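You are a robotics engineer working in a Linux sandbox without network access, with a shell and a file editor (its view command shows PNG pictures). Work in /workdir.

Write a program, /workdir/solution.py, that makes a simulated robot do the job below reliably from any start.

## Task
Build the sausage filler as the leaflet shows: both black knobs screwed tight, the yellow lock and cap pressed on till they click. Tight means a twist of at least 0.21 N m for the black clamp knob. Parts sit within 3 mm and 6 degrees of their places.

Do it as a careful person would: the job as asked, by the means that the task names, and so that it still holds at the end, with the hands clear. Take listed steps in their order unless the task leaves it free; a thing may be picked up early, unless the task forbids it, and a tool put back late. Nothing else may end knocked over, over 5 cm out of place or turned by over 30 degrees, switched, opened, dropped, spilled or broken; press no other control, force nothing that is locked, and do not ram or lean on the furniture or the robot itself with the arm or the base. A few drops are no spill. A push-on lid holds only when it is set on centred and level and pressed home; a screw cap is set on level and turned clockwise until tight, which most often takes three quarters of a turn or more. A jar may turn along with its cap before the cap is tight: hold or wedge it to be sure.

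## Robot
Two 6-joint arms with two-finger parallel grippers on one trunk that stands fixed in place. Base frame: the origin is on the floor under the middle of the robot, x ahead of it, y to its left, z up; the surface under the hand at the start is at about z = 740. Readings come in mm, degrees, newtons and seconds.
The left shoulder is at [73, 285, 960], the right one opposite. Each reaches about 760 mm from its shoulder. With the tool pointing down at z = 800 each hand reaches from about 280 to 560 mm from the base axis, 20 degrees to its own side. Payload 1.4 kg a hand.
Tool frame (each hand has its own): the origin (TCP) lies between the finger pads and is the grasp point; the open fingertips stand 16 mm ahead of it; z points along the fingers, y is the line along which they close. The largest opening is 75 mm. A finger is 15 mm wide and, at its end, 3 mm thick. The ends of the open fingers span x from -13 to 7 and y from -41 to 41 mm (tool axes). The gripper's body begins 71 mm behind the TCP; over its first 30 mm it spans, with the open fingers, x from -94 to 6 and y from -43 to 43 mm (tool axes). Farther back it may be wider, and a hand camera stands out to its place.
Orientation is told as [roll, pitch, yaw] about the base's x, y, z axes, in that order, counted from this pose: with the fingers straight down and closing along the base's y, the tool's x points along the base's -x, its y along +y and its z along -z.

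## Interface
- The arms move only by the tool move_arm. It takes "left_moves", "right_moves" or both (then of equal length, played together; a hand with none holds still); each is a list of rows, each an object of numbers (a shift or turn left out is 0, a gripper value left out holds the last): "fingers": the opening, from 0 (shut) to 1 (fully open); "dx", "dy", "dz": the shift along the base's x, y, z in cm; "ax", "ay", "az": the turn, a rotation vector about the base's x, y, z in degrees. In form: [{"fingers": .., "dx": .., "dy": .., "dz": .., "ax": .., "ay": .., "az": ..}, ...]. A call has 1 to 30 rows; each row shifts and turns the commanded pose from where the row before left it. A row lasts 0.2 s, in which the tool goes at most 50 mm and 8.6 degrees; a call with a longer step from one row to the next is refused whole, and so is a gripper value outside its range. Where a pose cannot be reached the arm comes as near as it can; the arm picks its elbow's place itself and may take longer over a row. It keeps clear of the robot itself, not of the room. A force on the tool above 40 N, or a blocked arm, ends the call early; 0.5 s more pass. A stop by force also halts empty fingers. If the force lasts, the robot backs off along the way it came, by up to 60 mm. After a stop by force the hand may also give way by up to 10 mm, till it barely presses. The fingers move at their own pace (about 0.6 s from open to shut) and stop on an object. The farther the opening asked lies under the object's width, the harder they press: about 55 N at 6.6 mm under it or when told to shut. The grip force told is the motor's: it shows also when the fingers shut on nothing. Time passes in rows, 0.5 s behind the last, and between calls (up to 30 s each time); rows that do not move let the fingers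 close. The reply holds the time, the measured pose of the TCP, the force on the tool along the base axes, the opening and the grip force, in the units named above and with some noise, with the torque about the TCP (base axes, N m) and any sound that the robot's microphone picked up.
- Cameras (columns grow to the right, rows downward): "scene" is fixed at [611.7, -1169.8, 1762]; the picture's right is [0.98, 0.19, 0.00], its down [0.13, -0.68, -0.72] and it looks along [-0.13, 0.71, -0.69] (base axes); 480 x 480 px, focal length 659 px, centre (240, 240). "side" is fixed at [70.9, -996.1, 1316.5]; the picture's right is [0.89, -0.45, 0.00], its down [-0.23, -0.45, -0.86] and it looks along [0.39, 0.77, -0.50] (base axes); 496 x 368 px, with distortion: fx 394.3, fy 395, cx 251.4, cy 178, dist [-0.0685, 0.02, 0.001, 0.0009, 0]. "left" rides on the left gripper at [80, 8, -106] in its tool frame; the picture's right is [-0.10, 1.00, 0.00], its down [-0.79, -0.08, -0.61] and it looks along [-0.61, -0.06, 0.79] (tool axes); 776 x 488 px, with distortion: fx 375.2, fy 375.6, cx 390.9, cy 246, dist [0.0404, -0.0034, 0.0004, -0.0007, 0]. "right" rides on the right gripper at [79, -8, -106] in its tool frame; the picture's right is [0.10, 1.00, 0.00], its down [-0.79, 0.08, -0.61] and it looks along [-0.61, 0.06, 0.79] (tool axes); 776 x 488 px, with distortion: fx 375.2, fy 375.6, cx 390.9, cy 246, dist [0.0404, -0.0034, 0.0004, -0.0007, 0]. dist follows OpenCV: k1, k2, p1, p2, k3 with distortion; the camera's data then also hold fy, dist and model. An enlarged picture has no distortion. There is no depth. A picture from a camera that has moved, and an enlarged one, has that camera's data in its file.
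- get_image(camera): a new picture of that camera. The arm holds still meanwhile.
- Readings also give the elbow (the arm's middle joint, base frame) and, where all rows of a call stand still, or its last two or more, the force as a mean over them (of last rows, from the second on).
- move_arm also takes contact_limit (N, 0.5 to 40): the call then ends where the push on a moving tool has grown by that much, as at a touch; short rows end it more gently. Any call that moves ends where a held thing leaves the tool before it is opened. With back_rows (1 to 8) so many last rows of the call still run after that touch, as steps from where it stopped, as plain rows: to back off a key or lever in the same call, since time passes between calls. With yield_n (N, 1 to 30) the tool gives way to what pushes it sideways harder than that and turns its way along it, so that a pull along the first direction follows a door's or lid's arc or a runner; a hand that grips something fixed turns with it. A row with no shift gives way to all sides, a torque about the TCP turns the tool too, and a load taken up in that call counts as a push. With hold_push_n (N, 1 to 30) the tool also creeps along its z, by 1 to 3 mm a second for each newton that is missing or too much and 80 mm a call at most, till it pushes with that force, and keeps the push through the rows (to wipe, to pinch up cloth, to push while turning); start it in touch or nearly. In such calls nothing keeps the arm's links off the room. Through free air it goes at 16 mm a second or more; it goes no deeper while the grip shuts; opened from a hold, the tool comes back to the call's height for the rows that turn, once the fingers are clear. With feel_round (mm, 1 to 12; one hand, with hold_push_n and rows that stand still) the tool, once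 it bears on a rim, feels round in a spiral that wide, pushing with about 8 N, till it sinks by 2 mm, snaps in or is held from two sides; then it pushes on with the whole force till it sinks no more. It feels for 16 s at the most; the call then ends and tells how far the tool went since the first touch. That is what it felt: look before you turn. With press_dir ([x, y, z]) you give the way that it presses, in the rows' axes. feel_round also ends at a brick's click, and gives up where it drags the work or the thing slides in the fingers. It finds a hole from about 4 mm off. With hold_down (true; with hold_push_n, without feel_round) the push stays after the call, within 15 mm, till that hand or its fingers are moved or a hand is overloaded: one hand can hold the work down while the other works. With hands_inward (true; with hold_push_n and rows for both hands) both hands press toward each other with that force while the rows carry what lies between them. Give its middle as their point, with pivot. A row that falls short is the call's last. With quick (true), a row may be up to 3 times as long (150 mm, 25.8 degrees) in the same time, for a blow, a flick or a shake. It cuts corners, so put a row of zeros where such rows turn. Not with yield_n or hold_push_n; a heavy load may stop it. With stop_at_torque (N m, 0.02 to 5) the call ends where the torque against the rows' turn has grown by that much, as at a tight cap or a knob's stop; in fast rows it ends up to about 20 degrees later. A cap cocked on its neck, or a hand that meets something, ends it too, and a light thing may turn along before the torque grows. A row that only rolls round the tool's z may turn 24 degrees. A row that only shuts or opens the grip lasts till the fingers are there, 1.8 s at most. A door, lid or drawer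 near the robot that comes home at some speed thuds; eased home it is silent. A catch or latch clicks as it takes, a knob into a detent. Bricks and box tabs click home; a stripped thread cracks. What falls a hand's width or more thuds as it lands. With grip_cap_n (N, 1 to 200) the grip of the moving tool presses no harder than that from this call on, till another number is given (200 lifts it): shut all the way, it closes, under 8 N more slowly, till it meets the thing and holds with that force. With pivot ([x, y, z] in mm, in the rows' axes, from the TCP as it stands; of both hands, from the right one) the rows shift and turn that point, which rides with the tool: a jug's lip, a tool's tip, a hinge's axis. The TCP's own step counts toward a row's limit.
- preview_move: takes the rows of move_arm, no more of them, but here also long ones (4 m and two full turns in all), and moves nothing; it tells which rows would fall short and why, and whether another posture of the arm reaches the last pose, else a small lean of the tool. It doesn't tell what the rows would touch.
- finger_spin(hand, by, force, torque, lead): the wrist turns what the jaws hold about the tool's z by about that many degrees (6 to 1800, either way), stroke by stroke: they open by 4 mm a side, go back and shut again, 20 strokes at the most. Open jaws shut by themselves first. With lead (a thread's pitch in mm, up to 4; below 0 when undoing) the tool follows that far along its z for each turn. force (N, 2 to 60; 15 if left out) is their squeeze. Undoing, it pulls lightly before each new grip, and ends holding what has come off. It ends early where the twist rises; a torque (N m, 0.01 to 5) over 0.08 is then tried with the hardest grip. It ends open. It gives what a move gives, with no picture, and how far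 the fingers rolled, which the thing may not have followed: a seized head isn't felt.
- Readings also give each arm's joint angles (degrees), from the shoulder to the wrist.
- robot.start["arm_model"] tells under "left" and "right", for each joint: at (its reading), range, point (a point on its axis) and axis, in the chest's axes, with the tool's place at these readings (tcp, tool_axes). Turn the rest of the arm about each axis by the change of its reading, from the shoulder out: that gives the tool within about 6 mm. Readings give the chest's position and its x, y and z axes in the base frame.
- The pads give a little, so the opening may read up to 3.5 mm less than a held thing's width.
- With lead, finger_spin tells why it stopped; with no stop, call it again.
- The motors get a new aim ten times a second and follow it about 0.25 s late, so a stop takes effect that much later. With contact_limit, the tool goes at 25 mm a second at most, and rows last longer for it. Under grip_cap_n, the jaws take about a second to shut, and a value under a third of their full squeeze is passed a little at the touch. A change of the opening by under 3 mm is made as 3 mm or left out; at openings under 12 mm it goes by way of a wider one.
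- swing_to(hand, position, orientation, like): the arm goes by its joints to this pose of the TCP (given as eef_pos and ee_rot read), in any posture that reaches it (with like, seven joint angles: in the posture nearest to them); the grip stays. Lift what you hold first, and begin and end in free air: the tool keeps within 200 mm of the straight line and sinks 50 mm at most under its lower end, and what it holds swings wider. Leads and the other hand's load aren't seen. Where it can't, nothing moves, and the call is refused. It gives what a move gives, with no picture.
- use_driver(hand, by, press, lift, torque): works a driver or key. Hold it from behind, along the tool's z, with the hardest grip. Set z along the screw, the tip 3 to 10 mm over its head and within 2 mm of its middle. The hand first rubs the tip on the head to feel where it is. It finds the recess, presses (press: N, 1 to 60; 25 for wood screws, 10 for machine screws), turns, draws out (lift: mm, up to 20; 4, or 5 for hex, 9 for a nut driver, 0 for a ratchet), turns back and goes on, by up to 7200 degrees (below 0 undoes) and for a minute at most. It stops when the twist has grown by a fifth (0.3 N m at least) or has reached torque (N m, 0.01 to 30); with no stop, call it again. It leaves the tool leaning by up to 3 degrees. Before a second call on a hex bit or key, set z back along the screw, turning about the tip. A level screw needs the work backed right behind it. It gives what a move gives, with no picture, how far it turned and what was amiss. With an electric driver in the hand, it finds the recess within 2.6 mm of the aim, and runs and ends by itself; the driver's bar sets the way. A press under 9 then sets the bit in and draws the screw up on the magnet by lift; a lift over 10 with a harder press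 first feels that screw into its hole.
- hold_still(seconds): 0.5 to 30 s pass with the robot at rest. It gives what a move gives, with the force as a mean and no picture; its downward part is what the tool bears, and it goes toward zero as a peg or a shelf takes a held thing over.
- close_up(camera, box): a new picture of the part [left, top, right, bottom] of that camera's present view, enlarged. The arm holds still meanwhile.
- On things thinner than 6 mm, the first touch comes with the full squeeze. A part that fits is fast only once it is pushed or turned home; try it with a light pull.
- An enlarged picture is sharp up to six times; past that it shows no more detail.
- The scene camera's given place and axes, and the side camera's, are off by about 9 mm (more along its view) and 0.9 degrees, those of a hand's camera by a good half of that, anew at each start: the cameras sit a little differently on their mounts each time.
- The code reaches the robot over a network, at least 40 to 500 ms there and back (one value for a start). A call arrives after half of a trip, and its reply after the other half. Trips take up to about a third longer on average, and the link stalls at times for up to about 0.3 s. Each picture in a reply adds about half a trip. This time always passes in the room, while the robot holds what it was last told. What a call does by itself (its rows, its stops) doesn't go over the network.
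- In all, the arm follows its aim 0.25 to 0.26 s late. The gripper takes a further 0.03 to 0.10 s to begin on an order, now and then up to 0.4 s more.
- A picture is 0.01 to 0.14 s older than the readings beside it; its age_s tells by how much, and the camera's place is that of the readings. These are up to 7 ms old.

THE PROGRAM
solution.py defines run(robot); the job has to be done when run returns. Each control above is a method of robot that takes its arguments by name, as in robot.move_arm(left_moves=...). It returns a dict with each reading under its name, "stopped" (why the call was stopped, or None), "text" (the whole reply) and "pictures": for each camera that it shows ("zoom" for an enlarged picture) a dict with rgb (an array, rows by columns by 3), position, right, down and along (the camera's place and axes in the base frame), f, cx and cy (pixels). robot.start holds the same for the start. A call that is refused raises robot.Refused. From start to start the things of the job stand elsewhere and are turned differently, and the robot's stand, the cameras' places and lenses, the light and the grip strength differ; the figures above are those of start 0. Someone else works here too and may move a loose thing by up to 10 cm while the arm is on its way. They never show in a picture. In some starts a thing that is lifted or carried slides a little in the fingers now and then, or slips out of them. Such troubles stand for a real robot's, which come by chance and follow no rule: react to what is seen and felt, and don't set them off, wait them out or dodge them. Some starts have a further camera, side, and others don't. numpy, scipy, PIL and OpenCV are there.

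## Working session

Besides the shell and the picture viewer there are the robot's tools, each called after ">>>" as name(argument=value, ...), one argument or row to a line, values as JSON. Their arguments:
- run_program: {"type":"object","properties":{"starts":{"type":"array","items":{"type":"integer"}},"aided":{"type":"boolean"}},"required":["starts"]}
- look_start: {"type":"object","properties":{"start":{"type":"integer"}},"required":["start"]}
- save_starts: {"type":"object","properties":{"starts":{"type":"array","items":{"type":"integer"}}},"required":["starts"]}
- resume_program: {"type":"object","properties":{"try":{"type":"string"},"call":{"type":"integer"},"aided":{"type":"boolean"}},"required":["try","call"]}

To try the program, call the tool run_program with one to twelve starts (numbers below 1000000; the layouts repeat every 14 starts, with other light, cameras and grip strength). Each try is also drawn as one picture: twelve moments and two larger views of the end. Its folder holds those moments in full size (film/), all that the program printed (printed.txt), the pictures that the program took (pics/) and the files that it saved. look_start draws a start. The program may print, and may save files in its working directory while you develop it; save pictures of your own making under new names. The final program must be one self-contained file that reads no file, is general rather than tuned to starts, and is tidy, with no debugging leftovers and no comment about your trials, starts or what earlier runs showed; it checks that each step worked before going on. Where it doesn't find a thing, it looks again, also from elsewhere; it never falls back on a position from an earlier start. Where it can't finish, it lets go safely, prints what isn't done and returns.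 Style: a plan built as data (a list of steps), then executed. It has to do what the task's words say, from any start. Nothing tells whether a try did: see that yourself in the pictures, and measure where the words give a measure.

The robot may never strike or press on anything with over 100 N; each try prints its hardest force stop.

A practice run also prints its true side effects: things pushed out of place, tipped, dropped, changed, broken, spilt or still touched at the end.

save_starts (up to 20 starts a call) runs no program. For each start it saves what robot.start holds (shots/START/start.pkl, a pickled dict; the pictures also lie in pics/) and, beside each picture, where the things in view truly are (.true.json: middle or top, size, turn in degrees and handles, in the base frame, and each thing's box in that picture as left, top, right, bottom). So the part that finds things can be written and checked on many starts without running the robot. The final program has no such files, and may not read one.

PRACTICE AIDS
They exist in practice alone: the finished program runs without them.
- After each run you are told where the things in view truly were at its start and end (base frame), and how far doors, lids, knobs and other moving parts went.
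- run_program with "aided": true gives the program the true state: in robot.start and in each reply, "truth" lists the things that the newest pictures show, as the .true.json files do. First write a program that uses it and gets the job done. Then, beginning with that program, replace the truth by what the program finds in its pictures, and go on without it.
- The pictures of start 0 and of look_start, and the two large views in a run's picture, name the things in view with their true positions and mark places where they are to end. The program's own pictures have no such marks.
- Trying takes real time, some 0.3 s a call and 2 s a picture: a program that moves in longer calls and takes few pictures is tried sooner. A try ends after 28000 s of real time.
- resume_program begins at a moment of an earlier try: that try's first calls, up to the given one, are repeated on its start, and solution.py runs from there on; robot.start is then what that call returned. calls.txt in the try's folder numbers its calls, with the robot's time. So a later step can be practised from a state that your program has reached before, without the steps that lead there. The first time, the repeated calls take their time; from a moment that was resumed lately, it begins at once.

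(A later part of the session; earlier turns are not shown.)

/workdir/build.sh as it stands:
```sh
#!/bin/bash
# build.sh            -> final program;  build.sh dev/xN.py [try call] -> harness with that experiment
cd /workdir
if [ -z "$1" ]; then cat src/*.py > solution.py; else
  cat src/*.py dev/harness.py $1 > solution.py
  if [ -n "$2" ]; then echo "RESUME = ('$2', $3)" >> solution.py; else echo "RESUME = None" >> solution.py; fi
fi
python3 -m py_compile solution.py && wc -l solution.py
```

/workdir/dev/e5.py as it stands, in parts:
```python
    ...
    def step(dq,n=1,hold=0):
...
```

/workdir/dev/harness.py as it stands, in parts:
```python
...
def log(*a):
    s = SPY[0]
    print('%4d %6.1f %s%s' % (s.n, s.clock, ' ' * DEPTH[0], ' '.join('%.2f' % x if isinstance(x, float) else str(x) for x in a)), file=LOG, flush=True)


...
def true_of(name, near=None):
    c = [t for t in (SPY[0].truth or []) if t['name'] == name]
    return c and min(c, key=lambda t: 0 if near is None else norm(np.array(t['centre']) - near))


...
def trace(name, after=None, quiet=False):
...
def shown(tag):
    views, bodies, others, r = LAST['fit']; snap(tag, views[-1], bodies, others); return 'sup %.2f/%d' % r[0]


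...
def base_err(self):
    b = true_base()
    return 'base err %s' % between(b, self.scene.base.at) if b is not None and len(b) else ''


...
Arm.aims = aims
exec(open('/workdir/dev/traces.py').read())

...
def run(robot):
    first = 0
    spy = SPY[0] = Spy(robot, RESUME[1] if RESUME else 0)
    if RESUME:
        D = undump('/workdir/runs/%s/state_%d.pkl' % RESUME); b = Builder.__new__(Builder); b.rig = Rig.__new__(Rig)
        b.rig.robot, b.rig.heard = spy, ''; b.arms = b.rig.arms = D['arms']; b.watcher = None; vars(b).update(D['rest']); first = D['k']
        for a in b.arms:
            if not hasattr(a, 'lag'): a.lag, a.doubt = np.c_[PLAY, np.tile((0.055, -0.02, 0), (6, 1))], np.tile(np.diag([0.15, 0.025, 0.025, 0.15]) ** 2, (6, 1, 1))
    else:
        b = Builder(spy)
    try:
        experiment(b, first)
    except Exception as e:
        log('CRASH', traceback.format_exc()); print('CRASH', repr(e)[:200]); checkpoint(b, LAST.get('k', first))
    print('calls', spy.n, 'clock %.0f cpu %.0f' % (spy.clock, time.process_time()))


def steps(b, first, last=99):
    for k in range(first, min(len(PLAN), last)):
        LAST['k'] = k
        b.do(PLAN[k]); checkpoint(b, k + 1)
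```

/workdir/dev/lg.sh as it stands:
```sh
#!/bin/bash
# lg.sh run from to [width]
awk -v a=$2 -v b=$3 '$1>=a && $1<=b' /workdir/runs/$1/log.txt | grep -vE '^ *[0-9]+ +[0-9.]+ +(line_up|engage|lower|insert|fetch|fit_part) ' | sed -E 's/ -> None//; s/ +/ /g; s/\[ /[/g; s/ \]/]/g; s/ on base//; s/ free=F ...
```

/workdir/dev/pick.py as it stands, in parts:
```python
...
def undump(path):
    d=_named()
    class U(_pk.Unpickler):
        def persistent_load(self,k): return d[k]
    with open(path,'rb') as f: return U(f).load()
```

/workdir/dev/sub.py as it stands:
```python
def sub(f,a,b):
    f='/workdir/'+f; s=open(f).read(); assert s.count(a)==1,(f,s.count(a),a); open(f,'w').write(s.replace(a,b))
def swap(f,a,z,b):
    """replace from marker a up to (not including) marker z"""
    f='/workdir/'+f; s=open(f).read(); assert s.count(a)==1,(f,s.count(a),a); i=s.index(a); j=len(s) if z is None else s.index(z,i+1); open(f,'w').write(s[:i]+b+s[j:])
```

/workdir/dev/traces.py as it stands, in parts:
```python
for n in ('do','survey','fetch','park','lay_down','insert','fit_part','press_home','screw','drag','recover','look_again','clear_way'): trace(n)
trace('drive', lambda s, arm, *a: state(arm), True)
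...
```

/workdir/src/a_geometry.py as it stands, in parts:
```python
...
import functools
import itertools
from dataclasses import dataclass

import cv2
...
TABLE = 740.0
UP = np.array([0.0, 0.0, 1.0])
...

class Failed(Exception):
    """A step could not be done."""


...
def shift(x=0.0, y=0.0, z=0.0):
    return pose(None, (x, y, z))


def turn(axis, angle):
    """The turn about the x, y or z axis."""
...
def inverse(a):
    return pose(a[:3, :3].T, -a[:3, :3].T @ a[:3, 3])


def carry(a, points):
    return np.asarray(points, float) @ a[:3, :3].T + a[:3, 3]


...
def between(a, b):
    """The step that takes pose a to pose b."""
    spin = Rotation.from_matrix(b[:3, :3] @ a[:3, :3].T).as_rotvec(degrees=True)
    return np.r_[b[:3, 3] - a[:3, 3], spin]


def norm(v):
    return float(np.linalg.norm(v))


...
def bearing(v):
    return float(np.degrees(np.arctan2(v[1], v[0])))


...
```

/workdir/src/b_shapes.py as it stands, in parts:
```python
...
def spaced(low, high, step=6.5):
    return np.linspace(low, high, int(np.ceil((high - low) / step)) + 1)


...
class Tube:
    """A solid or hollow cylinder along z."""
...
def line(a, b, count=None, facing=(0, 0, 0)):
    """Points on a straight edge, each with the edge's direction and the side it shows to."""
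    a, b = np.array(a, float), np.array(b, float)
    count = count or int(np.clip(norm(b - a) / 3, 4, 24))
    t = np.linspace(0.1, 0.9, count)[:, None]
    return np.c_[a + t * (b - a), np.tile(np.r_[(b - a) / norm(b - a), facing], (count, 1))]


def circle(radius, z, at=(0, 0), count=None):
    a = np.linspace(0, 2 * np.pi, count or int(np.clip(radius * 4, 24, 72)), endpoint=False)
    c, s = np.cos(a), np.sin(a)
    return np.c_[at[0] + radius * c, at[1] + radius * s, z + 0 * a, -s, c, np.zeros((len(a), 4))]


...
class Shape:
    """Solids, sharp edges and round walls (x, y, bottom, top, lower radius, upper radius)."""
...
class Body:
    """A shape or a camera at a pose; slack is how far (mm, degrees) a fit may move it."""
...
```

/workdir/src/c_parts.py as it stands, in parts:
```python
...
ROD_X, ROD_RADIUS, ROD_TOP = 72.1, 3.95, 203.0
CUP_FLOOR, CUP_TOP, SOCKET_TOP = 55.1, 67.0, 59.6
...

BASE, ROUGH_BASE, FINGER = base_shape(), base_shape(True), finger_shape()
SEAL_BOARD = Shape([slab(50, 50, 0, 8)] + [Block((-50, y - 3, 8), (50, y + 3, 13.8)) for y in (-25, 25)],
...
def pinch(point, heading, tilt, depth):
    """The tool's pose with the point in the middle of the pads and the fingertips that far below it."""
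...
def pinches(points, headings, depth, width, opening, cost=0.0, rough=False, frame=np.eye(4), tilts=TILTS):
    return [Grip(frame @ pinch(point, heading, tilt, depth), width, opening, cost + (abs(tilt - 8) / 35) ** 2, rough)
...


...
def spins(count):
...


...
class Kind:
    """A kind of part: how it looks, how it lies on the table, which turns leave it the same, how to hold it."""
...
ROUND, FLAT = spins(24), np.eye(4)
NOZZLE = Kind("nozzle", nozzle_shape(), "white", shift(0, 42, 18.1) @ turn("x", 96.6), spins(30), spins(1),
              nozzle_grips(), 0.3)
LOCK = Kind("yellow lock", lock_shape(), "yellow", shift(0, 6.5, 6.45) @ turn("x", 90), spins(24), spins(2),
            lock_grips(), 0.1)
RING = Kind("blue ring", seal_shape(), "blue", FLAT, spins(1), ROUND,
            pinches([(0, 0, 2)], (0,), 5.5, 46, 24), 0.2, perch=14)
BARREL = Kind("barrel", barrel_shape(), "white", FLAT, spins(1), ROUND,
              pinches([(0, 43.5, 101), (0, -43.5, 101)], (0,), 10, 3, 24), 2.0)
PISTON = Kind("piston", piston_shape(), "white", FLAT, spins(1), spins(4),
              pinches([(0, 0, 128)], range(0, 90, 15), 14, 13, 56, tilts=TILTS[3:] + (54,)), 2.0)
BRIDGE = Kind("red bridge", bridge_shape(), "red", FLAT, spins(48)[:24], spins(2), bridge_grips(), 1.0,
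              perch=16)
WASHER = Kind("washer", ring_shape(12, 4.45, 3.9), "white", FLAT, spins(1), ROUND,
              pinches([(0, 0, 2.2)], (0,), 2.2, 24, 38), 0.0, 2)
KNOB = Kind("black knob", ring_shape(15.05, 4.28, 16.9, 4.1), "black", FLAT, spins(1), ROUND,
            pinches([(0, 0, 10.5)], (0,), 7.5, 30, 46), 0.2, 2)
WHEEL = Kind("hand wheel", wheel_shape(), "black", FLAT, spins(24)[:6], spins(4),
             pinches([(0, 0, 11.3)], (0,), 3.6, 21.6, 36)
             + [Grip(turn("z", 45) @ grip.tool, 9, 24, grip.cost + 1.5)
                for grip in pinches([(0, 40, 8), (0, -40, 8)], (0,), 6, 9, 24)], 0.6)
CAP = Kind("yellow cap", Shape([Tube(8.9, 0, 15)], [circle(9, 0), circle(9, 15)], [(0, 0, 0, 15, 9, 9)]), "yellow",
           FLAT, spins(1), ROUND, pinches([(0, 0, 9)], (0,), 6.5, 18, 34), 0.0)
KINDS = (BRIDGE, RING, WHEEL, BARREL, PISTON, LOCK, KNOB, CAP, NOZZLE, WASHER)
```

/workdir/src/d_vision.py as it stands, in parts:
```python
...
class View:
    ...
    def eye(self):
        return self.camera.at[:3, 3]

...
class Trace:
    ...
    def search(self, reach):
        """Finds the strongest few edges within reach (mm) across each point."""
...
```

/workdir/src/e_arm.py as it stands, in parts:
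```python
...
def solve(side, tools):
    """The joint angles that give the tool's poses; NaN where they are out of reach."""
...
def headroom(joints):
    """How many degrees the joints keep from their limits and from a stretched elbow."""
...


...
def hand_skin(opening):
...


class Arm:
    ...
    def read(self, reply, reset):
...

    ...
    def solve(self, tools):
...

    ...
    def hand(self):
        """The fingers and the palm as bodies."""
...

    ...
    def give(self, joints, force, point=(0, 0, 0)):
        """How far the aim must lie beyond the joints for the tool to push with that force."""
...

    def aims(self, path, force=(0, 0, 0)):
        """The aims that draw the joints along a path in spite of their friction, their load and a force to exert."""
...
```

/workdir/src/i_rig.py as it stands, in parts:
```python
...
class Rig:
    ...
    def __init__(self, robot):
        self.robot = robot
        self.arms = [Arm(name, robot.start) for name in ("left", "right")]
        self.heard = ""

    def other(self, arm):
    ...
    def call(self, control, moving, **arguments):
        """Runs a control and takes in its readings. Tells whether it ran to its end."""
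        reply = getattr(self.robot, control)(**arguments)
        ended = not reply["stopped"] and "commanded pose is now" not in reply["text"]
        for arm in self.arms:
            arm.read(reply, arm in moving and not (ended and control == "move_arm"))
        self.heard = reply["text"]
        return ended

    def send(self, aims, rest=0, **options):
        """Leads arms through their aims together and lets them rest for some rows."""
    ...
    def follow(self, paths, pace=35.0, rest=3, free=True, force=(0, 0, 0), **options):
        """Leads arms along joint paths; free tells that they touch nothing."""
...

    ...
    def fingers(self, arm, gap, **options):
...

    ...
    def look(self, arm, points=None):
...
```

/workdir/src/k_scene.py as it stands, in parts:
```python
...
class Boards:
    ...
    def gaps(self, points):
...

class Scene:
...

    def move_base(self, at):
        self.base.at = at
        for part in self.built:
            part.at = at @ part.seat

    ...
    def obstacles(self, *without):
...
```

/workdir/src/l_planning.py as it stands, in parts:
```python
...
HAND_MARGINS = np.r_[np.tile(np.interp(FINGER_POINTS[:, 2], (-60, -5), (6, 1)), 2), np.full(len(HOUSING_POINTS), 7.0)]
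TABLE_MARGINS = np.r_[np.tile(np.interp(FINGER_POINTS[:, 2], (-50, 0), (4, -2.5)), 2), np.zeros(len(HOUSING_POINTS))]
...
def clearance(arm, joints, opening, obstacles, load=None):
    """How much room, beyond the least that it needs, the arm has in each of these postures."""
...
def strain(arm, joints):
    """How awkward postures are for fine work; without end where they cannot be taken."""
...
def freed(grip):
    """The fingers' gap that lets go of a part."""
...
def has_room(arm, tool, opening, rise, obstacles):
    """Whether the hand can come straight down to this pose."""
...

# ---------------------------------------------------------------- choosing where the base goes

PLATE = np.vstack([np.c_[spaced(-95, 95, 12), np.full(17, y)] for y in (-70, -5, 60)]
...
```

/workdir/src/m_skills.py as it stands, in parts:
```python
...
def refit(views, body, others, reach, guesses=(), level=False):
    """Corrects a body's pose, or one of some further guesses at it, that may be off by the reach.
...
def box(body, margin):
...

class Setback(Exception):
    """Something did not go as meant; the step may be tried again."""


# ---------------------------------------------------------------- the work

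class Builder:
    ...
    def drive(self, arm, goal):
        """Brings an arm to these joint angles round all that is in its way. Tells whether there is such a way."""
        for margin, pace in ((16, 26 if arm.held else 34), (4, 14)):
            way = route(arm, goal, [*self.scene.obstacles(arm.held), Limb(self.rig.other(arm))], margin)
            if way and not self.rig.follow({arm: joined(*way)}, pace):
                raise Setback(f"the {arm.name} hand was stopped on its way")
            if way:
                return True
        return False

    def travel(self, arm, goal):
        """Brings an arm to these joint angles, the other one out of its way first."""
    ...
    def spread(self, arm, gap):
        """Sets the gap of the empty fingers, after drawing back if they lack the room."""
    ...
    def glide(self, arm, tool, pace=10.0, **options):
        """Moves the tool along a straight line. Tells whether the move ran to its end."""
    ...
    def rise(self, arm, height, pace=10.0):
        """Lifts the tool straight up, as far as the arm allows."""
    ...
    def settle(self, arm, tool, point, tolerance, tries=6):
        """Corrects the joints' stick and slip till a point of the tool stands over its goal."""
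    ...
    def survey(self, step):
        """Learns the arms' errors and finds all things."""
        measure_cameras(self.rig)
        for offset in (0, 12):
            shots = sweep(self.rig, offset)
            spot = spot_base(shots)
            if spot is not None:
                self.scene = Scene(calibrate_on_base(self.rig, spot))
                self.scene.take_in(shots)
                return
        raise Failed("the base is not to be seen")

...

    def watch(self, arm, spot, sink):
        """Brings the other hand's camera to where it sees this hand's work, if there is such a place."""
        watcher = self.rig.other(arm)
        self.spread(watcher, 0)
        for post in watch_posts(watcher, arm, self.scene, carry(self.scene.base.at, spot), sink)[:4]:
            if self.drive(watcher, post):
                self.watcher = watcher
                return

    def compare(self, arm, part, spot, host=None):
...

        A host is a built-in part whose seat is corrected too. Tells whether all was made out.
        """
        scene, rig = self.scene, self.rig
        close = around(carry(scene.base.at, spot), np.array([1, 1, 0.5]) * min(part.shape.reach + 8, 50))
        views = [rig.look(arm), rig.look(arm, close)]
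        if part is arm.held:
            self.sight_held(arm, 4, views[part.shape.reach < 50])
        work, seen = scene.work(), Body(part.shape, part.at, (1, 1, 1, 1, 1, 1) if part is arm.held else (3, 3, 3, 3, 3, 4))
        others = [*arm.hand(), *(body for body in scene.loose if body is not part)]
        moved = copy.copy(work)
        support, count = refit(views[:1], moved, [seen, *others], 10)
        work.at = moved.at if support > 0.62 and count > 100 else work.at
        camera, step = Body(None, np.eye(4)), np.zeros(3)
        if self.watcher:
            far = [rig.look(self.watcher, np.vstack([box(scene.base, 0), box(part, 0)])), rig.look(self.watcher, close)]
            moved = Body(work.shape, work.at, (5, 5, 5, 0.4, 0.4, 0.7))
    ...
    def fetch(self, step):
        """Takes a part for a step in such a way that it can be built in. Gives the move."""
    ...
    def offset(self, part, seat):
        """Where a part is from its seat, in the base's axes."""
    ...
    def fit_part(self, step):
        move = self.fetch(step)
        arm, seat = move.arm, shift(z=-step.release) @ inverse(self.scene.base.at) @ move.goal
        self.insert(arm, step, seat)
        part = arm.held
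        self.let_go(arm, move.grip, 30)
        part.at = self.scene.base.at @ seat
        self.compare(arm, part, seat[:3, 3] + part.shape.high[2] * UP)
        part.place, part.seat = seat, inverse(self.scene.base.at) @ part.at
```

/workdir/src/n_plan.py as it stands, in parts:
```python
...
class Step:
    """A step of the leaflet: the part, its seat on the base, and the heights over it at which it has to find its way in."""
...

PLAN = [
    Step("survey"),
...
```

```bash
cd /workdir; cat > /tmp/ed.py <<'E'
exec(open('dev/sub.py').read())
sub('src/i_rig.py','''        self.heard = ""
''','''        self.heard = ""
''')
sub('src/i_rig.py','''        self.heard = reply["text"]
        return ended''','''        self.heard += "".join(line for line in reply["text"].splitlines() if line.startswith("heard"))
        return ended''')
sub('src/l_planning.py','''# ---------------------------------------------------------------- choosing where the base goes
''','''# ---------------------------------------------------------------- choosing how to press and to turn

def press_poses(top, step=10):
    """The poses at which the shut fingertips stand on a point."""
    return np.array([pinch(top, heading, tilt, 0.3) for heading in range(0, 360, step) for tilt in (8, 14, 20, 27, 35)])


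def press_costs(arm, tools):
    """The strain of pressing down from these poses; it grows with the load on the soft wrist."""
    joints = arm.solve(tools)
    bend = np.linalg.norm(arm.give(np.nan_to_num(joints), -UP, (0, 0, 16))[..., 3:], axis=-1)
    return strain(arm, joints) + strain(arm, arm.solve(shift(z=15) @ tools)) / 2 + (bend / 0.2) ** 2


def plan_press(arms, part, obstacles):
    """The arm and the tool's pose for pressing a part home."""
    tools = press_poses(carry(part.at, (0, 0, part.shape.high[2])))
    options = [(cost, arm, tool) for arm in arms for cost, tool in zip(press_costs(arm, tools), tools) if np.isfinite(cost)]
    for _, arm, tool in sorted(options, key=lambda option: option[0]):
        if has_room(arm, shift(z=-8) @ tool, 0, 23, obstacles):
            return arm, tool
    raise Setback(f"no hand can press on the {part.kind.name}")


def plan_strokes(arms, seat, obstacles):
    """The arm and the tool's poses, 5 degrees apart, for its best clockwise stroke on a knob."""
    best = (8, None, None)
    for arm, grip in itertools.product(arms, KNOB.grips):
        outward = shift(*seat[:3, 3]) @ turn("z", bearing(seat[:3, 3] - arm.shoulder))
        tools = np.array([outward @ turn("z", angle) @ grip.tool for angle in range(100, -101, -5)])
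        joints = arm.solve(tools)
        fine = (headroom(joints) > 5) & np.isfinite(strain(arm, joints))
        if fine.any():
            fine[fine] = clearance(arm, joints[fine], grip.opening, obstacles) > 1
        for first, last in np.flatnonzero(np.diff(np.r_[0, fine, 0])).reshape(-1, 2):
            best = max(best, (last - first - 4 * grip.cost, arm, tools[first:last]), key=lambda option: option[0])
    if best[1] is None:
        raise Setback("no hand can turn the knob")
    return best[1:]


# ---------------------------------------------------------------- choosing where the base goes
''')
sub('src/m_skills.py','''class Setback(Exception):
    """Something did not go as meant; the step may be tried again."""


''','')
sub('src/a_geometry.py','''class Failed(Exception):
    """A step could not be done."""
''','''class Setback(Exception):
    """Something did not go as meant; the step may be tried again."""
''')
for f in ('src/j_survey.py','src/m_skills.py'):
    s=open(f).read().replace('raise Failed','raise Setback'); open(f,'w').write(s)
sub('src/m_skills.py','''    def watch(self, arm, spot, sink):''','''    def sight_work(self, arm, reach=10):
        """Corrects the pose of the base and all that is built on it. Tells whether it was made out."""
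        work = self.scene.work()
        support, count = refit([self.rig.look(arm)], work, [*arm.hand(), *self.scene.loose], reach)
        if support > 0.55 and count > 100:
            self.scene.move_base(work.at)
        return support > 0.55 and count > 100

    def watch(self, arm, spot, sink):''')
sub('src/m_skills.py','work, seen = scene.work(), Body(part.shape','work, seen = scene.work(part), Body(part.shape')
sub('src/m_skills.py','''        part.place, part.seat = seat, inverse(self.scene.base.at) @ part.at
''','''        part.place, part.seat = seat, inverse(self.scene.base.at) @ part.at

    # ---- pressing and screwing

    def come_over(self, arm, tool, gap, height):
        """Brings the empty hand to that height over a pose at the work. Gives that pose as the hand then sees it."""
        on_base = inverse(self.scene.base.at) @ tool
        self.spread(arm, gap)
        self.travel(arm, arm.solve(shift(z=height) @ tool))
        if not self.sight_work(arm):
            raise Setback("the base is not where it was")
        return self.scene.base.at @ on_base

    def press(self, step):
        """Presses a part home with the shut fingertips, harder and harder till it clicks."""
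        part = self.scene.part_on(step.seat)
        arm, tool = plan_press(self.arms, part, self.scene.obstacles(part))
        tool = self.come_over(arm, tool, 0, 15)
        self.settle(arm, shift(z=5) @ tool, np.array([0, 0, 16.0]), 1.0)
        self.glide(arm, shift(z=-1) @ tool, 2, free=False)
        home = shift(z=-self.offset(part, part.place)[2]) @ tool
        for force in (8, 15, 22, 29, 36, 44):
            if "click" in self.rig.heard or not self.glide(arm, home, 2, rest=4, free=False, force=-force * UP):
                break
        self.glide(arm, arm.tool, rest=5, free=False)
        self.rise(arm, 25)
        if "click" not in self.rig.heard:
            raise Setback(f"the {part.kind.name} has not clicked")
        part.seat = part.place

    def tighten(self, step):
        """Screws a knob down stroke by stroke till the twist shows that it is tight."""
        scene, rig, knob = self.scene, self.rig, self.scene.part_on(step.seat)
        arm, tools = plan_strokes(self.arms, scene.base.at @ knob.place, scene.obstacles(knob))
        tools = self.come_over(arm, tools[0], KNOB.grips[0].opening, 26) @ inverse(tools[0]) @ tools
        self.glide(arm, tools[0], 6)
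        for _ in range(int(9 * 72 / len(tools))):
            self.settle(arm, tools[0], np.array([0, 0, 10.0]), 1.5, 3)
            rig.fingers(arm, 0)
            if abs(arm.opening - 28.5) > 4:
                raise Setback("the fingers missed the knob")
            stopped = not rig.follow({arm: arm.solve(tools)}, 30, free=False, force=-1.5 * UP, stop_at_torque=0.2)
            tight = stopped and self.wring(arm, scene.base.at @ knob.place)
            self.glide(arm, arm.tool, free=False)
            rig.fingers(arm, 44)
            if tight:
                self.rise(arm, 26)
                knob.seat = knob.place
                return
            passed = np.argmin([norm(between(arm.tool, tool)) for tool in tools])
            rig.follow({arm: np.vstack([arm.joints, arm.solve(tools[passed::-1])])}, 35)
        raise Setback("the knob does not get tight")

    def wring(self, arm, axis):
        """Turns on a little about an upright axis. Tells whether the twist rose to that of a tight knob."""
        start, twists = inverse(axis) @ arm.tool, []
        for angle in np.arange(2, 15, 2):
            self.rig.send({arm: arm.aims(arm.solve([axis @ turn("z", -angle) @ start]))}, 3)
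            twists.append(arm.torque[2])
            if min(twists[-2:]) > 0.42:
                break
        return np.sort(twists)[-2:].mean() > 0.33
''')
sub('src/k_scene.py','''    def move_base(self, at):''','''    def part_on(self, seat):
        return min(self.built, key=lambda part: norm((part.place - seat)[:3, 3]))

    def move_base(self, at):''')
swap('src/n_plan.py','PLAN = [',None,'''LOCK_SEAT, CAP_SEAT = shift(0, -58.95, SOCKET_TOP), shift(z=227)
KNOB_SEATS = shift(ROD_X, 0, 183), shift(-ROD_X, 0, 183)

PLAN = [
    Step("survey"),
    Step("fit_part", NOZZLE, shift(0, -56.5, 34) @ turn("x", 90), (43,)),
    Step("fit_part", LOCK, LOCK_SEAT, (7,), stop=2.0),
    Step("press", LOCK, LOCK_SEAT),
    Step("fit_part", RING, shift(z=CUP_FLOOR), (12,), stop=5.5),
    Step("fit_part", BARREL, shift(z=CUP_FLOOR + 4), (8,)),
    Step("fit_part", PISTON, shift(z=CUP_FLOOR + 4), (110,), (BARREL,)),
    Step("fit_part", BRIDGE, shift(z=169.2), (69, 43, 34), (PISTON, PISTON)),
    Step("fit_part", WASHER, shift(ROD_X, 0, 179), (24,)),
    Step("fit_part", WASHER, shift(-ROD_X, 0, 179), (24,)),
    Step("fit_part", KNOB, KNOB_SEATS[0], (20,), stop=8.0),
    Step("tighten", KNOB, KNOB_SEATS[0]),
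    Step("fit_part", KNOB, KNOB_SEATS[1], (20,), stop=8.0),
    Step("tighten", KNOB, KNOB_SEATS[1]),
    Step("fit_part", WHEEL, shift(z=212), (26, 16), (PISTON, PISTON)),
    Step("fit_part", CAP, CAP_SEAT, (11,), (PISTON,), 4.0),
    Step("press", CAP, CAP_SEAT),
]
''')
sub('dev/traces.py',"'press_home','screw'","'press','tighten'")
open('dev/traces.py','a').write('''trace('sight_work', lambda s, arm, *a: shown('work') + ' ' + base_err(s), True)
trace('wring', lambda s, arm, *a: 'Tz %.2f' % arm.torque[2], True)
''')
E
python3 /tmp/ed.py; grep -h -i "heard" runs/*/replies.txt runs/*/*.txt | grep -v "solution" | cut -c1-100 | sed -E 's/^ *[0-9. ]+//' | sort | uniq -c | head
cat > dev/x4.py <<'E'
def experiment(b, first):
    for p in b.scene.loose:
        if p.kind is KNOB: p.place = p.seat = KNOB_SEATS[0]
    b.scene.move_base(b.scene.base.at); b.arms[1].held = None
    steps(b, 14)
E
./build.sh dev/x4.py 027_start11 548
```

```text
      1 ! move_arm {} heard: thud
      2 heard: thud
2476 solution.py
```

```bash
cd /workdir; cat > /tmp/ed.py <<'E'
exec(open('dev/sub.py').read())
sub('src/m_skills.py','''        move = self.fetch(step)
        arm, seat =''','''        move, self.rig.heard = self.fetch(step), ""
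        arm, seat =''')
E
python3 /tmp/ed.py; ./build.sh dev/x4.py 027_start11 548
```

```text
2476 solution.py
```

>>> resume_program(
  try="027_start11",
  call=548,
  aided=true,
)

```text
start 11: the program ran to its end; ended at 1400 s after 87 calls; force stops 0; side effects: none; picture: runs/028_start11/film.png
truly, at the start (base frame, mm): sausage filler base middle [414.0, -232.0, 841.0], turned -88.0 degrees; filling nozzle middle [267.0, -185.0, 753.0], turned 42.0 degrees; blue sealing ring middle [415.0, 120.0, 756.0], turned -56.0 degrees; filler barrel middle [607.0, 8.0, 795.0], turned -25.0 degrees; piston middle [462.0, -57.0, 829.0], turned 9.0 degrees; red bridge middle [426.0, -445.0, 761.0], turned -114.0 degrees; nylon washer middle [534.0, -494.0, 742.0], turned 170.0 degrees; nylon washer middle [251.0, -303.0, 742.0], turned -11.0 degrees; hand wheel middle [494.0, -610.0, 747.0], turned -102.0 degrees; yellow nozzle lock middle [219.0, 112.0, 746.0], turned -56.0 degrees; black clamp knob middle [201.0, -453.0, 748.0], turned -109.0 degrees; black clamp knob middle [600.0, -172.0, 748.0], turned -68.0 degrees; yellow spindle cap middle [344.0, -391.0, 748.0], turned 19.0 degrees; washer rest middle [290.0, -390.0, 747.0], turned -90.0 degrees; nozzle rest middle [330.0, -30.0, 748.0], turned -90.0 degrees; lock rest middle [290.0, 60.0, 746.0], turned -90.0 degrees
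truly, at the end (base frame, mm): sausage filler base middle [414.0, -232.0, 841.0], turned -88.0 degrees; filling nozzle middle [318.0, -235.0, 773.0], turned -88.0 degrees; filler barrel middle [419.0, -233.0, 854.0], turned -13.0 degrees; piston middle [419.0, -233.0, 888.0], turned 2.0 degrees; red bridge middle [419.0, -233.0, 914.0], turned 93.0 degrees; nylon washer middle [423.0, -304.0, 921.0], turned -173.0 degrees; nylon washer middle [417.0, -161.0, 921.0], turned 84.0 degrees; hand wheel middle [418.0, -233.0, 959.0], turned -87.0 degrees; yellow nozzle lock middle [219.0, 112.0, 746.0], turned -56.0 degrees; black clamp knob middle [201.0, -453.0, 748.0], turned -109.0 degrees; black clamp knob middle [422.0, -304.0, 932.0], turned -56.0 degrees; yellow spindle cap middle [418.0, -233.0, 976.0], turned 52.0 degrees; washer rest middle [290.0, -390.0, 747.0], turned -90.0 degrees; bridge rest middle [426.0, -445.0, 748.0], turned -114.0 degrees; nozzle rest middle [330.0, -30.0, 748.0], turned -90.0 degrees; lock rest middle [290.0, 60.0, 746.0], turned -90.0 degrees
CRASH Setback('no hand can press on the yellow cap')
calls 635 clock 1397 cpu 23
```

```bash
cd /workdir; dev/lg.sh 028_start11 548 700 190
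```

```text
 548 1222.4 do fit_part hand wheel
 548 1222.4 take hand wheel Move(right tilt 18->18 cost 2.4)
 550 1230.4 drive left [-40.3 -0.6 100.6 79.9 90 -25.3] -> True q [-40 -1 101 80 90 -25] F [5 3 2]
 551 1235.3 drive right [-35.7 65.2 45.3 53.4 83.7 -22] -> True q [-36 66 43 55 83 -23] F [-10 10 -0]
 552 1235.3 sight right hand wheel  16 -> True sup 0.86/285 err [-1.6 -6.4 3.4] est [383 58.3 9.8] true [380.6 61.8 7] tilt 0.0/0 yaw -11.8/-102.0
 553 1238.6 glide right [488.7 -615.6 784.3] -> True miss [-1.1 1.7 -7.3 0.2 0.2 -1.1] F [8 -4 0]
 554 1238.6 sight right hand wheel  5 -> True sup 0.62/548 err [-1.4 -6.5 2.7] est [383.1 58.5 9.1] true [380.6 61.8 7] tilt 0.0/0 yaw -12.7/-102.0
 556 1243.9 settle right [488.9 -615.7 783.6] [0 0 0] 2.00 2 miss [0.5 -0.8 1.1 -0.2 -0.2 -1] F [-2 1 3]
 557 1246.5 glide right [488.9 -615.7 767.6] 6 -> True miss [0 0.2 0 -0.1 -0.3 -1] F [-1 0 3]
 559 1250.2 settle right [488.9 -615.7 767.6] [0 0 0] 2.20 3 miss [-0.2 0.2 0.7 0.2 0 -0.8] F [11 -7 -2]
 562 1254.5 sight_held right 6 -> True sup 0.90/215 open 20.7 err [-1.9 -5.7 3] tilt 0.7
 562 1254.5 =take -> True opening 20.7
 563 1262.3 drive right [10.4 16.7 77.9 68.5 92.3 8] -> True q [10 17 79 68 92 7] F [8 1 3]
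 564 1262.3 sight_held right 8 -> True sup 0.89/216 open 20.7 err [0.4 -2.8 0.5] tilt 0.3
 565 1270.1 drive left [46.7 35 38.4 68 72.8 -22.1] -> True q [47 35 39 68 73 -22] F [-6 7 -6]
 567 1270.1 sight_held right 4 <<run_path>.View object at 0x7f9cd8df0e20> -> True sup 0.79/209 open 20.7 err [0.2 -2.6 0.1] tilt 0.3
 569 1270.1 compare right hand wheel [-0 -0 238] -> True sup 0.69/1496 0.77/815 true [0.2 1 256] relerr [-0.3 -1.5 0.3] base [2.8 -2.3 -0.7 0.1] tilt 0.4/0 yaw 91.1/1
 570 1276.7 glide right [417.2 -236 1007.6] 4 -> True miss [-0.5 0 1.2 -0.3 0.2 -0.9] F [7 2 2]
 572 1276.7 sight_held right 4 <<run_path>.View object at 0x7f9ceb996d50> -> True sup 0.80/209 open 20.7 err [0.4 -3.6 0.5] tilt 0.6
 574 1276.7 compare right hand wheel [-0 -0 238] piston -> True sup 0.72/1280 0.79/810 0.59/143 true [0.2 2 248] relerr [-0.6 -1.3 0.8] base [2.4 -1.7 -0.7 0.2] tilt 0.6/0 yaw 90.9/1
 578 1289.1 settle right [415.4 -236.3 1005] [3.8 0.3 25.3] 0.70 miss [-0.4 -0.1 0.4 -0.1 0.3 -0.9] F [1 -0 2]
 579 1292.2 glide right [415.4 -236.2 995.5] 2 -> True miss [-0.1 -0.1 -0.3 -0.1 -0 -0.8] F [0 -0 2]
 579 1292.2 =engage -> [-0.2 -1.8 212] offset [-0.4 -1.7 19.3 -0 0.1 0.4]
 580 1293.9 glide right [415.5 -236.1 995.5] 5 force=[0 0 0] -> True miss [0 -0.1 -0.2 -0.1 -0 -0.8] F [0 -1 1]
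 580 1293.9 =lower offset [-0.3 0 19.2 -0 0.1 0.8]
 582 1293.9 sight_held right 4 <<run_path>.View object at 0x7f9cd8d9fa10> -> True sup 0.79/209 open 20.7 err [0.7 -3.1 0.6] tilt 0.6
 584 1293.9 compare right hand wheel [-0 -0 228] piston -> True sup 0.74/1338 0.79/819 0.63/108 true [0.1 -1 237] relerr [-0.3 -1.2 0.5] base [2.4 -2.4 -0.4 0.1] tilt 0.9/1 yaw 90.6/1
 590 1309.1 settle right [415.6 -236.2 995.3] [3.8 0.3 25.2] 0.70 miss [-0.7 -0.3 1.1 -0.5 0 -0.8] F [1 -0 1]
 591 1312.2 glide right [415.6 -236.1 985.8] 2 -> True miss [0.1 -0.3 0.2 -0.1 -0.2 -0.7] F [8 1 2]
 591 1312.2 =engage -> [0.8 -1.7 212] offset [0.4 -1.9 8.8 -0.2 0.1 0.6]
 592 1314.7 glide right [415.5 -235.9 976.8] 5 force=[0 0 0] -> True miss [0.5 -0.3 -0.3 0.1 -0.2 -0.9] F [7 1 3]
 592 1314.7 =lower offset [-0.5 -0.6 0.3 -0.2 -0.1 0.9]
 593 1316.4 glide right [415.1 -235.6 977.2] -> True miss [0.1 -0 0.1 -0 0.2 0] F [7 1 3]
 595 1321 let_go right  30 
 599 1321 compare right hand wheel [-0 -0 225.9] -> True sup 0.70/1545 0.78/997 true [1.1 -1 219] relerr [-1.1 -0.8 0.4] base [2.6 -2.5 -0.3 0.2] tilt 0.9/0 yaw 90.6/1
 599 1321 #### checkpoint before step 15 cpu 14
 599 1321 do fit_part yellow cap
 599 1321 take yellow cap Move(right tilt 18->18 cost 1.4)
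 600 1331.4 drive left [-40.3 -0.6 100.6 79.9 90 -25.3] -> True q [-40 -1 101 80 90 -26] F [4 3 3]
 601 1336.9 drive right [-17.7 15.6 132.8 14.4 89.5 -2.7] -> True q [-18 15 133 14 89 -4] F [-1 2 3]
 602 1336.9 sight right yellow cap  16 -> True sup 0.97/66 err [1.5 -3.6 -1.6] est [157.3 -82.1 7.4] true [156.5 -80.5 8] tilt 0.0/0 yaw -15.0/19.0
 603 1340.3 glide right [341.7 -393.5 774.5] -> True miss [2.1 1.3 -0.3 -0 -0.3 -0.7] F [0 1 3]
 604 1340.3 sight right yellow cap  5 -> True sup 0.62/132 err [0.7 -4.9 -1.4] est [158.5 -83 7.7] true [156.5 -80.5 8] tilt 0.0/0 yaw -15.0/19.0
 604 1340.3 settle right [340.9 -394.9 774.7] [0 0 0] 2.00 2 miss [1.3 -0 0.1 -0 -0.3 -0.7] F [0 1 3]
 605 1343.8 glide right [340.9 -394.9 758.7] 6 -> True miss [0.9 1 -0.4 0 -0.1 -0.6] F [1 0 4]
 605 1343.8 settle right [340.9 -394.9 758.7] [0 0 0] 2.20 3 miss [0.9 1 -0.4 0 -0.1 -0.6] F [1 0 4]
 608 1348 sight_held right 6 -> True sup 0.99/34 open 16.8 err [0.8 -5.1 -2] tilt 0.3
 608 1348 =take -> True opening 16.8
 609 1354.9 drive right [9.8 16.1 79.7 67.3 87.3 -7.5] -> True q [10 16 79 68 86 -9] F [-7 -2 -5]
 610 1354.9 sight_held right 8 -> True sup 0.99/34 open 16.8 err [1.4 -2.7 -0.9] tilt 1.0
 611 1362.3 drive left [57.8 21.9 51.1 67 93.7 -1.6] -> True q [58 22 51 67 94 -2] F [-3 7 -5]
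 613 1362.3 sight_held right 4 <<run_path>.View object at 0x7f9cd8a17250> -> True sup 0.99/33 open 16.8 err [1.4 -2.4 -1.2] tilt 1.0
 615 1362.3 compare right yellow cap [0 -0 238] -> True sup 0.69/2107 0.90/107 true [0.2 -0 261] relerr [-0.7 -0.7 -1] base [2.1 -1.7 -0.2 0.3] tilt 0.7/1 yaw 106.1/140
 616 1369.6 glide right [417.3 -236.2 1002.9] 4 -> True miss [-1.3 -1.1 0.3 0 0 -1.1] F [8 1 4]
 618 1369.6 sight_held right 4 <<run_path>.View object at 0x7f9cd8a17450> -> True sup 0.99/33 open 16.8 err [2.1 -2.7 -2.3] tilt 0.3
 620 1369.6 compare right yellow cap [0 -0 238] piston -> True sup 0.71/1833 0.91/107 0.62/210 true [-0.8 2 251] relerr [-0.8 -0.7 -0.2] base [1.7 -2.8 -0.1 0.2] tilt 0.4/0 yaw 106.2/140
 626 1386 settle right [415.6 -237.3 999.8] [3 -0.1 19.4] 0.70 miss [0.4 3 1.5 0.1 -0.4 -0.3] F [-8 -1 -4]
 627 1389.2 glide right [415.6 -237.2 990.3] 2 -> True miss [-0.6 0.3 -0.3 0.1 -0.1 -0.8] F [7 0 2]
 627 1389.2 =engage -> [0.4 -1.8 227] offset [0.7 -1.3 4.3 -0.2 -0.1 0.8]
 628 1391.1 glide right [415.9 -237.4 990.3] 5 force=[0 0 0] -> True miss [-0.2 0.1 -0.3 0.1 -0.1 -0.8] F [6 0 2]
 628 1391.1 =lower offset [0.2 0.4 4.3 -0.2 -0.1 0.8]
 629 1392.8 glide right [416.1 -237.4 990.6] -> True miss [-0.1 -0.5 0.5 0 0.2 -0.2] F [7 1 3]
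 631 1397.2 let_go right  30 
 635 1397.2 compare right yellow cap [0 -0 242] -> True sup 0.71/1824 0.95/264 true [1.1 -1 236] relerr [-0.5 -0.7 -0.4] base [1.4 -3 1 0.2] tilt 0.5/0 yaw 105.0/140
 635 1397.2 #### checkpoint before step 16 cpu 23
 635 1397.2 do press yellow cap
 635 1397.2 press press yellow cap
 635 1397.2 CRASH Traceback (most recent call last):
 635 1397.2 #### checkpoint before step 16 cpu 23
```

```bash
cd /workdir; cat > /tmp/ed.py <<'E'
exec(open('dev/sub.py').read())
sub('src/l_planning.py','has_room(arm, shift(z=-8) @ tool, 0, 23, obstacles)','has_room(arm, tool, 0, 15, obstacles)')
sub('src/c_parts.py','''CAP = Kind("yellow cap", Shape([Tube(8.9, 0, 15)], [circle(9, 0), circle(9, 15)], [(0, 0, 0, 15, 9, 9)]), "yellow",
           FLAT, spins(1), ROUND, pinches([(0, 0, 9)], (0,), 6.5, 18, 34), 0.0)''','''CAP = Kind("yellow cap", cap_shape(), "yellow", FLAT, spins(1), ROUND, pinches([(0, 0, 9)], (0,), 6.5, 18, 34), 0.0)''')
sub('src/c_parts.py','''BASE, ROUGH_BASE, FINGER =''','''def cap_shape():
    return Shape([Tube(8.9, 0, 15), Tube(4, 15, 16.8)], [circle(9, 0), circle(9, 15)], [(0, 0, 0, 15, 9, 9)])


BASE, ROUGH_BASE, FINGER =''')
E
python3 /tmp/ed.py; cat > dev/x4.py <<'E'
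def experiment(b, first):
    try: steps(b, first)
    finally:
        cap = b.scene.part_on(CAP_SEAT); v = b.rig.look(b.arms[1], box(cap, 20)); log(true_of('yellow spindle cap'))
E
./build.sh dev/x4.py 028_start11 635
```

```text
2478 solution.py
```

>>> resume_program(
  try="028_start11",
  call=635,
  aided=true,
)

```text
start 11: the program ran to its end; ended at 1441 s after 18 calls; force stops 0; side effects: none; picture: runs/029_start11/film.png
truly, at the start (base frame, mm): sausage filler base middle [414.0, -232.0, 841.0], turned -88.0 degrees; filling nozzle middle [267.0, -185.0, 753.0], turned 42.0 degrees; blue sealing ring middle [415.0, 120.0, 756.0], turned -56.0 degrees; filler barrel middle [607.0, 8.0, 795.0], turned -25.0 degrees; piston middle [462.0, -57.0, 829.0], turned 9.0 degrees; red bridge middle [426.0, -445.0, 761.0], turned -114.0 degrees; nylon washer middle [534.0, -494.0, 742.0], turned 170.0 degrees; nylon washer middle [251.0, -303.0, 742.0], turned -11.0 degrees; hand wheel middle [494.0, -610.0, 747.0], turned -102.0 degrees; yellow nozzle lock middle [219.0, 112.0, 746.0], turned -56.0 degrees; black clamp knob middle [201.0, -453.0, 748.0], turned -109.0 degrees; black clamp knob middle [600.0, -172.0, 748.0], turned -68.0 degrees; yellow spindle cap middle [344.0, -391.0, 748.0], turned 19.0 degrees; washer rest middle [290.0, -390.0, 747.0], turned -90.0 degrees; nozzle rest middle [330.0, -30.0, 748.0], turned -90.0 degrees; lock rest middle [290.0, 60.0, 746.0], turned -90.0 degrees
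truly, at the end (base frame, mm): sausage filler base middle [414.0, -232.0, 841.0], turned -88.0 degrees; filling nozzle middle [318.0, -235.0, 773.0], turned -88.0 degrees; filler barrel middle [419.0, -233.0, 854.0], turned -13.0 degrees; piston middle [419.0, -233.0, 888.0], turned 2.0 degrees; red bridge middle [419.0, -233.0, 914.0], turned 93.0 degrees; nylon washer middle [423.0, -304.0, 921.0], turned -173.0 degrees; nylon washer middle [417.0, -161.0, 921.0], turned 84.0 degrees; hand wheel middle [418.0, -233.0, 959.0], turned -87.0 degrees; yellow nozzle lock middle [219.0, 112.0, 746.0], turned -56.0 degrees; black clamp knob middle [201.0, -453.0, 748.0], turned -109.0 degrees; black clamp knob middle [422.0, -304.0, 932.0], turned -56.0 degrees; yellow spindle cap middle [419.0, -233.0, 975.0], turned 52.0 degrees; washer rest middle [290.0, -390.0, 747.0], turned -90.0 degrees; bridge rest middle [426.0, -445.0, 748.0], turned -114.0 degrees; nozzle rest middle [330.0, -30.0, 748.0], turned -90.0 degrees; lock rest middle [290.0, 60.0, 746.0], turned -90.0 degrees
CRASH Setback('the yellow cap has not clicked')
calls 653 clock 1440 cpu 2
```

```bash
cd /workdir; dev/lg.sh 029_start11 548 700 190
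```

```text
 635 1399.8 do press yellow cap
 635 1399.8 press press yellow cap
 637 1407.4 drive left [-40.3 -0.6 100.6 79.9 90 -25.3] -> True q [-40 -0 100 80 90 -25] F [5 3 3]
 638 1409.4 drive right [10.1 21.2 71.3 74.3 90 0.1] -> True q [10 21 71 74 90 -1] F [-9 -2 -4]
 639 1409.4 sight_work right -> True sup 0.69/773 base err [2 -2.9 -0.2 0.2 0 0.2]
 645 1422.3 settle right [420.9 -235.9 1006.4] [0 0 16] 1.00 miss [-0.7 -0 0 -0.8 0.2 -0.9] F [8 2 3]
 646 1425 glide right [420.9 -235.9 1000.4] 2 -> True miss [-0.6 -0.4 -2.4 -0.4 0.2 -0.9] F [8 1 5]
 647 1427.9 glide right [420.9 -235.9 1000.3] 2 rest=4 force=[-0 -0 -8] -> True miss [-0.5 -0.6 -0.9 -0.1 0.3 -0.8] F [3 1 13]
 648 1430.6 ! move_arm {} heard: snap
 648 1430.6 glide right [420.9 -235.9 1000.3] 2 rest=4 force=[-0 -0 -15] -> True miss [0.5 -0.4 6.5 0.2 -1 -0.8] F [-3 -1 24]
 649 1433.8 glide right [420.9 -235.9 1000.3] 2 rest=4 force=[-0 -0 -22] -> True miss [0.7 -0 7.4 0.3 -1.3 -0.8] F [-2 -0 28]
 650 1435.6 ! move_arm {} stopped in row 5 (right hand): the arm was blocked (hand on something outside); the commanded pose is now the measured one
 650 1435.6 glide right [420.9 -235.9 1000.3] 2 rest=4 force=[-0 -0 -29] -> False miss [-0.7 -1.1 -0.5 -0 0.1 -0.9] F [-1 0 4]
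 651 1437.7 glide right [421.5 -234.8 1000.8] rest=5 -> True miss [-0.2 0 -0.8 -0 0.2 0] F [-2 -1 3]
 653 1440.4 {'name': 'yellow spindle cap', 'centre': [419.0, -233.0, 975], 'size': [18.0, 18.0, 17], 'yaw': 52.0, 'tilt': 0, 'foot_top_z': [966.0, 983]}
 653 1440.4 CRASH Traceback (most recent call last):
 653 1440.4 #### checkpoint before step 16 cpu 2
```

```bash
cd /workdir; sed -i 's/if "click" in self.rig.heard or not/if self.rig.clicked or not/; s/if "click" not in self.rig.heard:/if not self.rig.clicked:/; s/move, self.rig.heard = self.fetch(step), ""/move, self.rig.clicked = self.fetch(step), False/' src/m_skills.py
cat > /tmp/ed.py <<'E'
exec(open('dev/sub.py').read())
sub('src/i_rig.py','self.heard = ""','self.clicked = False')
sub('src/i_rig.py','''self.heard += "".join(line for line in reply["text"].splitlines() if line.startswith("heard"))''','''self.clicked |= bool(re.search("heard:.*(click|snap)", reply["text"]))''')
sub('src/a_geometry.py','import itertools\n','import itertools\nimport re\n')
sub('dev/harness.py',"b.rig.robot, b.rig.heard = spy, ''","b.rig.robot, b.rig.clicked = spy, False")
sub('src/n_plan.py','shift(z=227)','shift(z=226)')
sub('src/n_plan.py','CAP_SEAT, (11,), (PISTON,), 4.0','CAP_SEAT, (12,), (PISTON,), 3.0')
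E
python3 /tmp/ed.py
cat > dev/t14.py <<'E'
exec(open('dev/off.py').read()); exec(open('dev/pick.py').read())
arms,S=undump('dev/scene0.pkl'); arm=arms[1]
for a in arms: a.offsets=np.zeros(6); a.root=np.eye(4)
def free_tools(kind,seat,rise,obs):
    out=[]
    for g in kind.grips:
        if g.rough: continue
        for s in kind.symmetry:
            T=seat@s@g.tool
            P=[carry(shift(z=z)@T,hand_skin(freed(g))) for z in spaced(0,rise,14)]
            if min((np.min([o.gaps(p) for o in obs],0)-HAND_MARGINS).min() for p in P)>0 and (P[0][:,2]-TABLE_MARGINS).min()>0: out.append((g,T))
    return out
B=Body(BASE,np.eye(4)); N=Body(NOZZLE.shape,PLAN[1].seat)
for name,kind,seat,rise,obs in (('nozzle',NOZZLE,shift(z=2.5)@PLAN[1].seat,57,[B]),('lock',LOCK,shift(z=2.5)@LOCK_SEAT,21,[B,N])):
    F=free_tools(kind,seat,rise,obs); print(name,len(F),collections.Counter((round(bearing(-T[:,0]*np.sign(-T[2,2])) /10)*10, round(np.degrees(np.arcsin(-T[2,0])))) for g,T in F).most_common(40))
    T=np.array([t for g,t in F]); c=np.array([g.cost for g,t in F])
    print('     '+' '.join('%4d'%y for y in range(-180,180,15)))
    for r in range(280,661,40):
        row=[]
        for yaw in range(-180,180,15):
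            at=shift(*(arm.shoulder[:2]+r*np.array([np.cos(np.radians(25)),np.sin(np.radians(25))])),TABLE)@turn('z',25+yaw)
            J=arm.solve(at@T); k=(strain(arm,J)+strain(arm,arm.solve(shift(z=rise)@at@T)))/2+c
            best=np.inf
            for i in np.argsort(k)[:12]:
                if np.isfinite(k[i]) and clearance(arm,J[i],50,[])[0]>0: best=k[i]; break
            row.append('%4.1f'%best if np.isfinite(best) else '   .')
        print(r,' ',' '.join(row))
E
export OMP_NUM_THREADS=1 OPENBLAS_NUM_THREADS=1; time python3 dev/t14.py
```

```text
nozzle 115 [((-90, 10), 9), ((-90, -12), 7), ((90, 10), 4), ((-90, 17), 4), ((90, 17), 4), ((-90, 0), 3), ((-90, 18), 3), ((90, 26), 3), ((90, 34), 3), ((90, 41), 3), ((90, 47), 3), ((80, 33), 3), ((80, 39), 3), ((70, 45), 3), ((100, 33), 3), ((100, 39), 3), ((110, 45), 3), ((80, 22), 3), ((70, 29), 3), ((70, 35), 3), ((60, 39), 3), ((100, 22), 3), ((110, 29), 3), ((110, 35), 3), ((120, 39), 3), ((-90, -24), 2), ((-90, 26), 2), ((90, 18), 2), ((-100, -23), 2), ((80, 25), 2), ((-80, -23), 2), ((100, 25), 2), ((-100, -21), 2), ((80, 16), 2), ((-80, -21), 2), ((100, 16), 2), ((90, 0), 1), ((-100, -10), 1), ((80, 9), 1), ((-80, -10), 1)]
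     -180 -165 -150 -135 -120 -105  -90  -75  -60  -45  -30  -15    0   15   30   45   60   75   90  105  120  135  150  165
280    1.0  1.6    .    .    .    .    .    .  2.8  1.6  1.5  1.2  1.0  0.8  0.7  0.6  0.6  0.5  0.5  0.5  0.6  0.6  0.7  0.8
320    1.0  1.2  1.5    .    .    .    .    .  1.2  1.2  1.3  1.2  1.0  0.8  0.7  0.7  0.6  0.6  0.6  0.6  0.6  0.7  0.7  0.8
360    1.0  1.2  1.2  1.3  1.2  1.2  0.9  0.9  0.9  1.0  1.2  1.2  1.0  0.9  0.9  0.8  0.8  0.8  0.8  0.8  0.8  0.8  0.9  0.9
400    1.2  1.3  1.2  1.0  0.9  0.8  0.7  0.8  0.9  1.0  1.2  1.3  1.2  1.1  1.0  1.0  1.0  1.0  1.0  1.0  1.0  1.0  1.0  1.1
440    1.3  1.5  1.3  1.0  0.9  0.8  0.7  0.8  0.9  1.0  1.3  1.5  1.3  1.3  1.3  1.3  1.3  1.3  1.3  1.3  1.3  1.3  1.3  1.3
480    1.6  1.7  1.4  1.2  1.0  0.8  0.8  0.8  1.0  1.2  1.4  1.7  1.6  1.7  1.7  1.9  2.2  2.2  2.2  2.2  2.2  1.9  1.7  1.7
520    2.4  2.0  1.7  1.3  1.1  1.0  0.9  1.0  1.1  1.3  1.7  2.0  2.4  2.4  2.6  3.6    .    .    .    .    .  3.6  2.6  2.4
560    2.8  2.9  2.2  1.6  1.3  1.2  1.1  1.2  1.3  1.6  2.2  2.9  2.8  3.4    .    .    .    .    .    .    .    .    .  3.4
600    4.8  3.6  2.9  2.2  1.7  1.5  1.4  1.5  1.7  2.2  2.9  3.6  4.8  6.9    .    .    .    .    .    .    .    .    .  6.9
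640    5.6  4.4  3.8  2.9  2.2  1.9  1.8  1.9  2.2  2.9  3.8  4.4  5.6    .    .    .    .    .    .    .    .    .    .    .
lock 4 [((-90, -62), 1), ((-90, -54), 1), ((-90, -48), 1), ((-90, -43), 1)]
     -180 -165 -150 -135 -120 -105  -90  -75  -60  -45  -30  -15    0   15   30   45   60   75   90  105  120  135  150  165
280      .    .    .    .    .    .    .    .    .  3.4  2.8  2.3  2.2  2.5    .    .    .    .    .    .    .    .    .  2.5
320    2.4    .    .    .    .    .    .    .    .  3.3  2.9  2.4  2.4  3.0    .    .    .    .    .    .    .    .    .  3.0
360    2.7  2.7    .    .    .    .    .    .    .  3.5  3.0  2.6  2.7    .    .    .    .    .    .    .    .    .    .    .
400    3.1  2.8  3.3    .    .    .    .    .    .  3.8  3.2  2.8  3.1    .    .    .    .    .    .    .    .    .    .    .
440      .  3.0  3.4  4.5    .    .    .    .    .  4.5  3.4  3.0    .    .    .    .    .    .    .    .    .    .    .    .
480      .  3.4  3.6    .    .    .    .    .    .    .  3.6  3.4    .    .    .    .    .    .    .    .    .    .    .    .
520      .  3.9  3.9    .    .    .    .    .    .    .  3.9  3.9    .    .    .    .    .    .    .    .    .    .    .    .
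560      .    .  4.3    .    .    .    .    .    .    .  4.3    .    .    .    .    .    .    .    .    .    .    .    .    .
600      .    .  4.7    .    .    .    .    .    .    .  4.7    .    .    .    .    .    .    .    .    .    .    .    .    .
640      .    .    .    .    .    .    .    .    .    .    .    .    .    .    .    .    .    .    .    .    .    .    .    .
real	0m4.555s
user	0m3.558s
sys	0m0.217s
```

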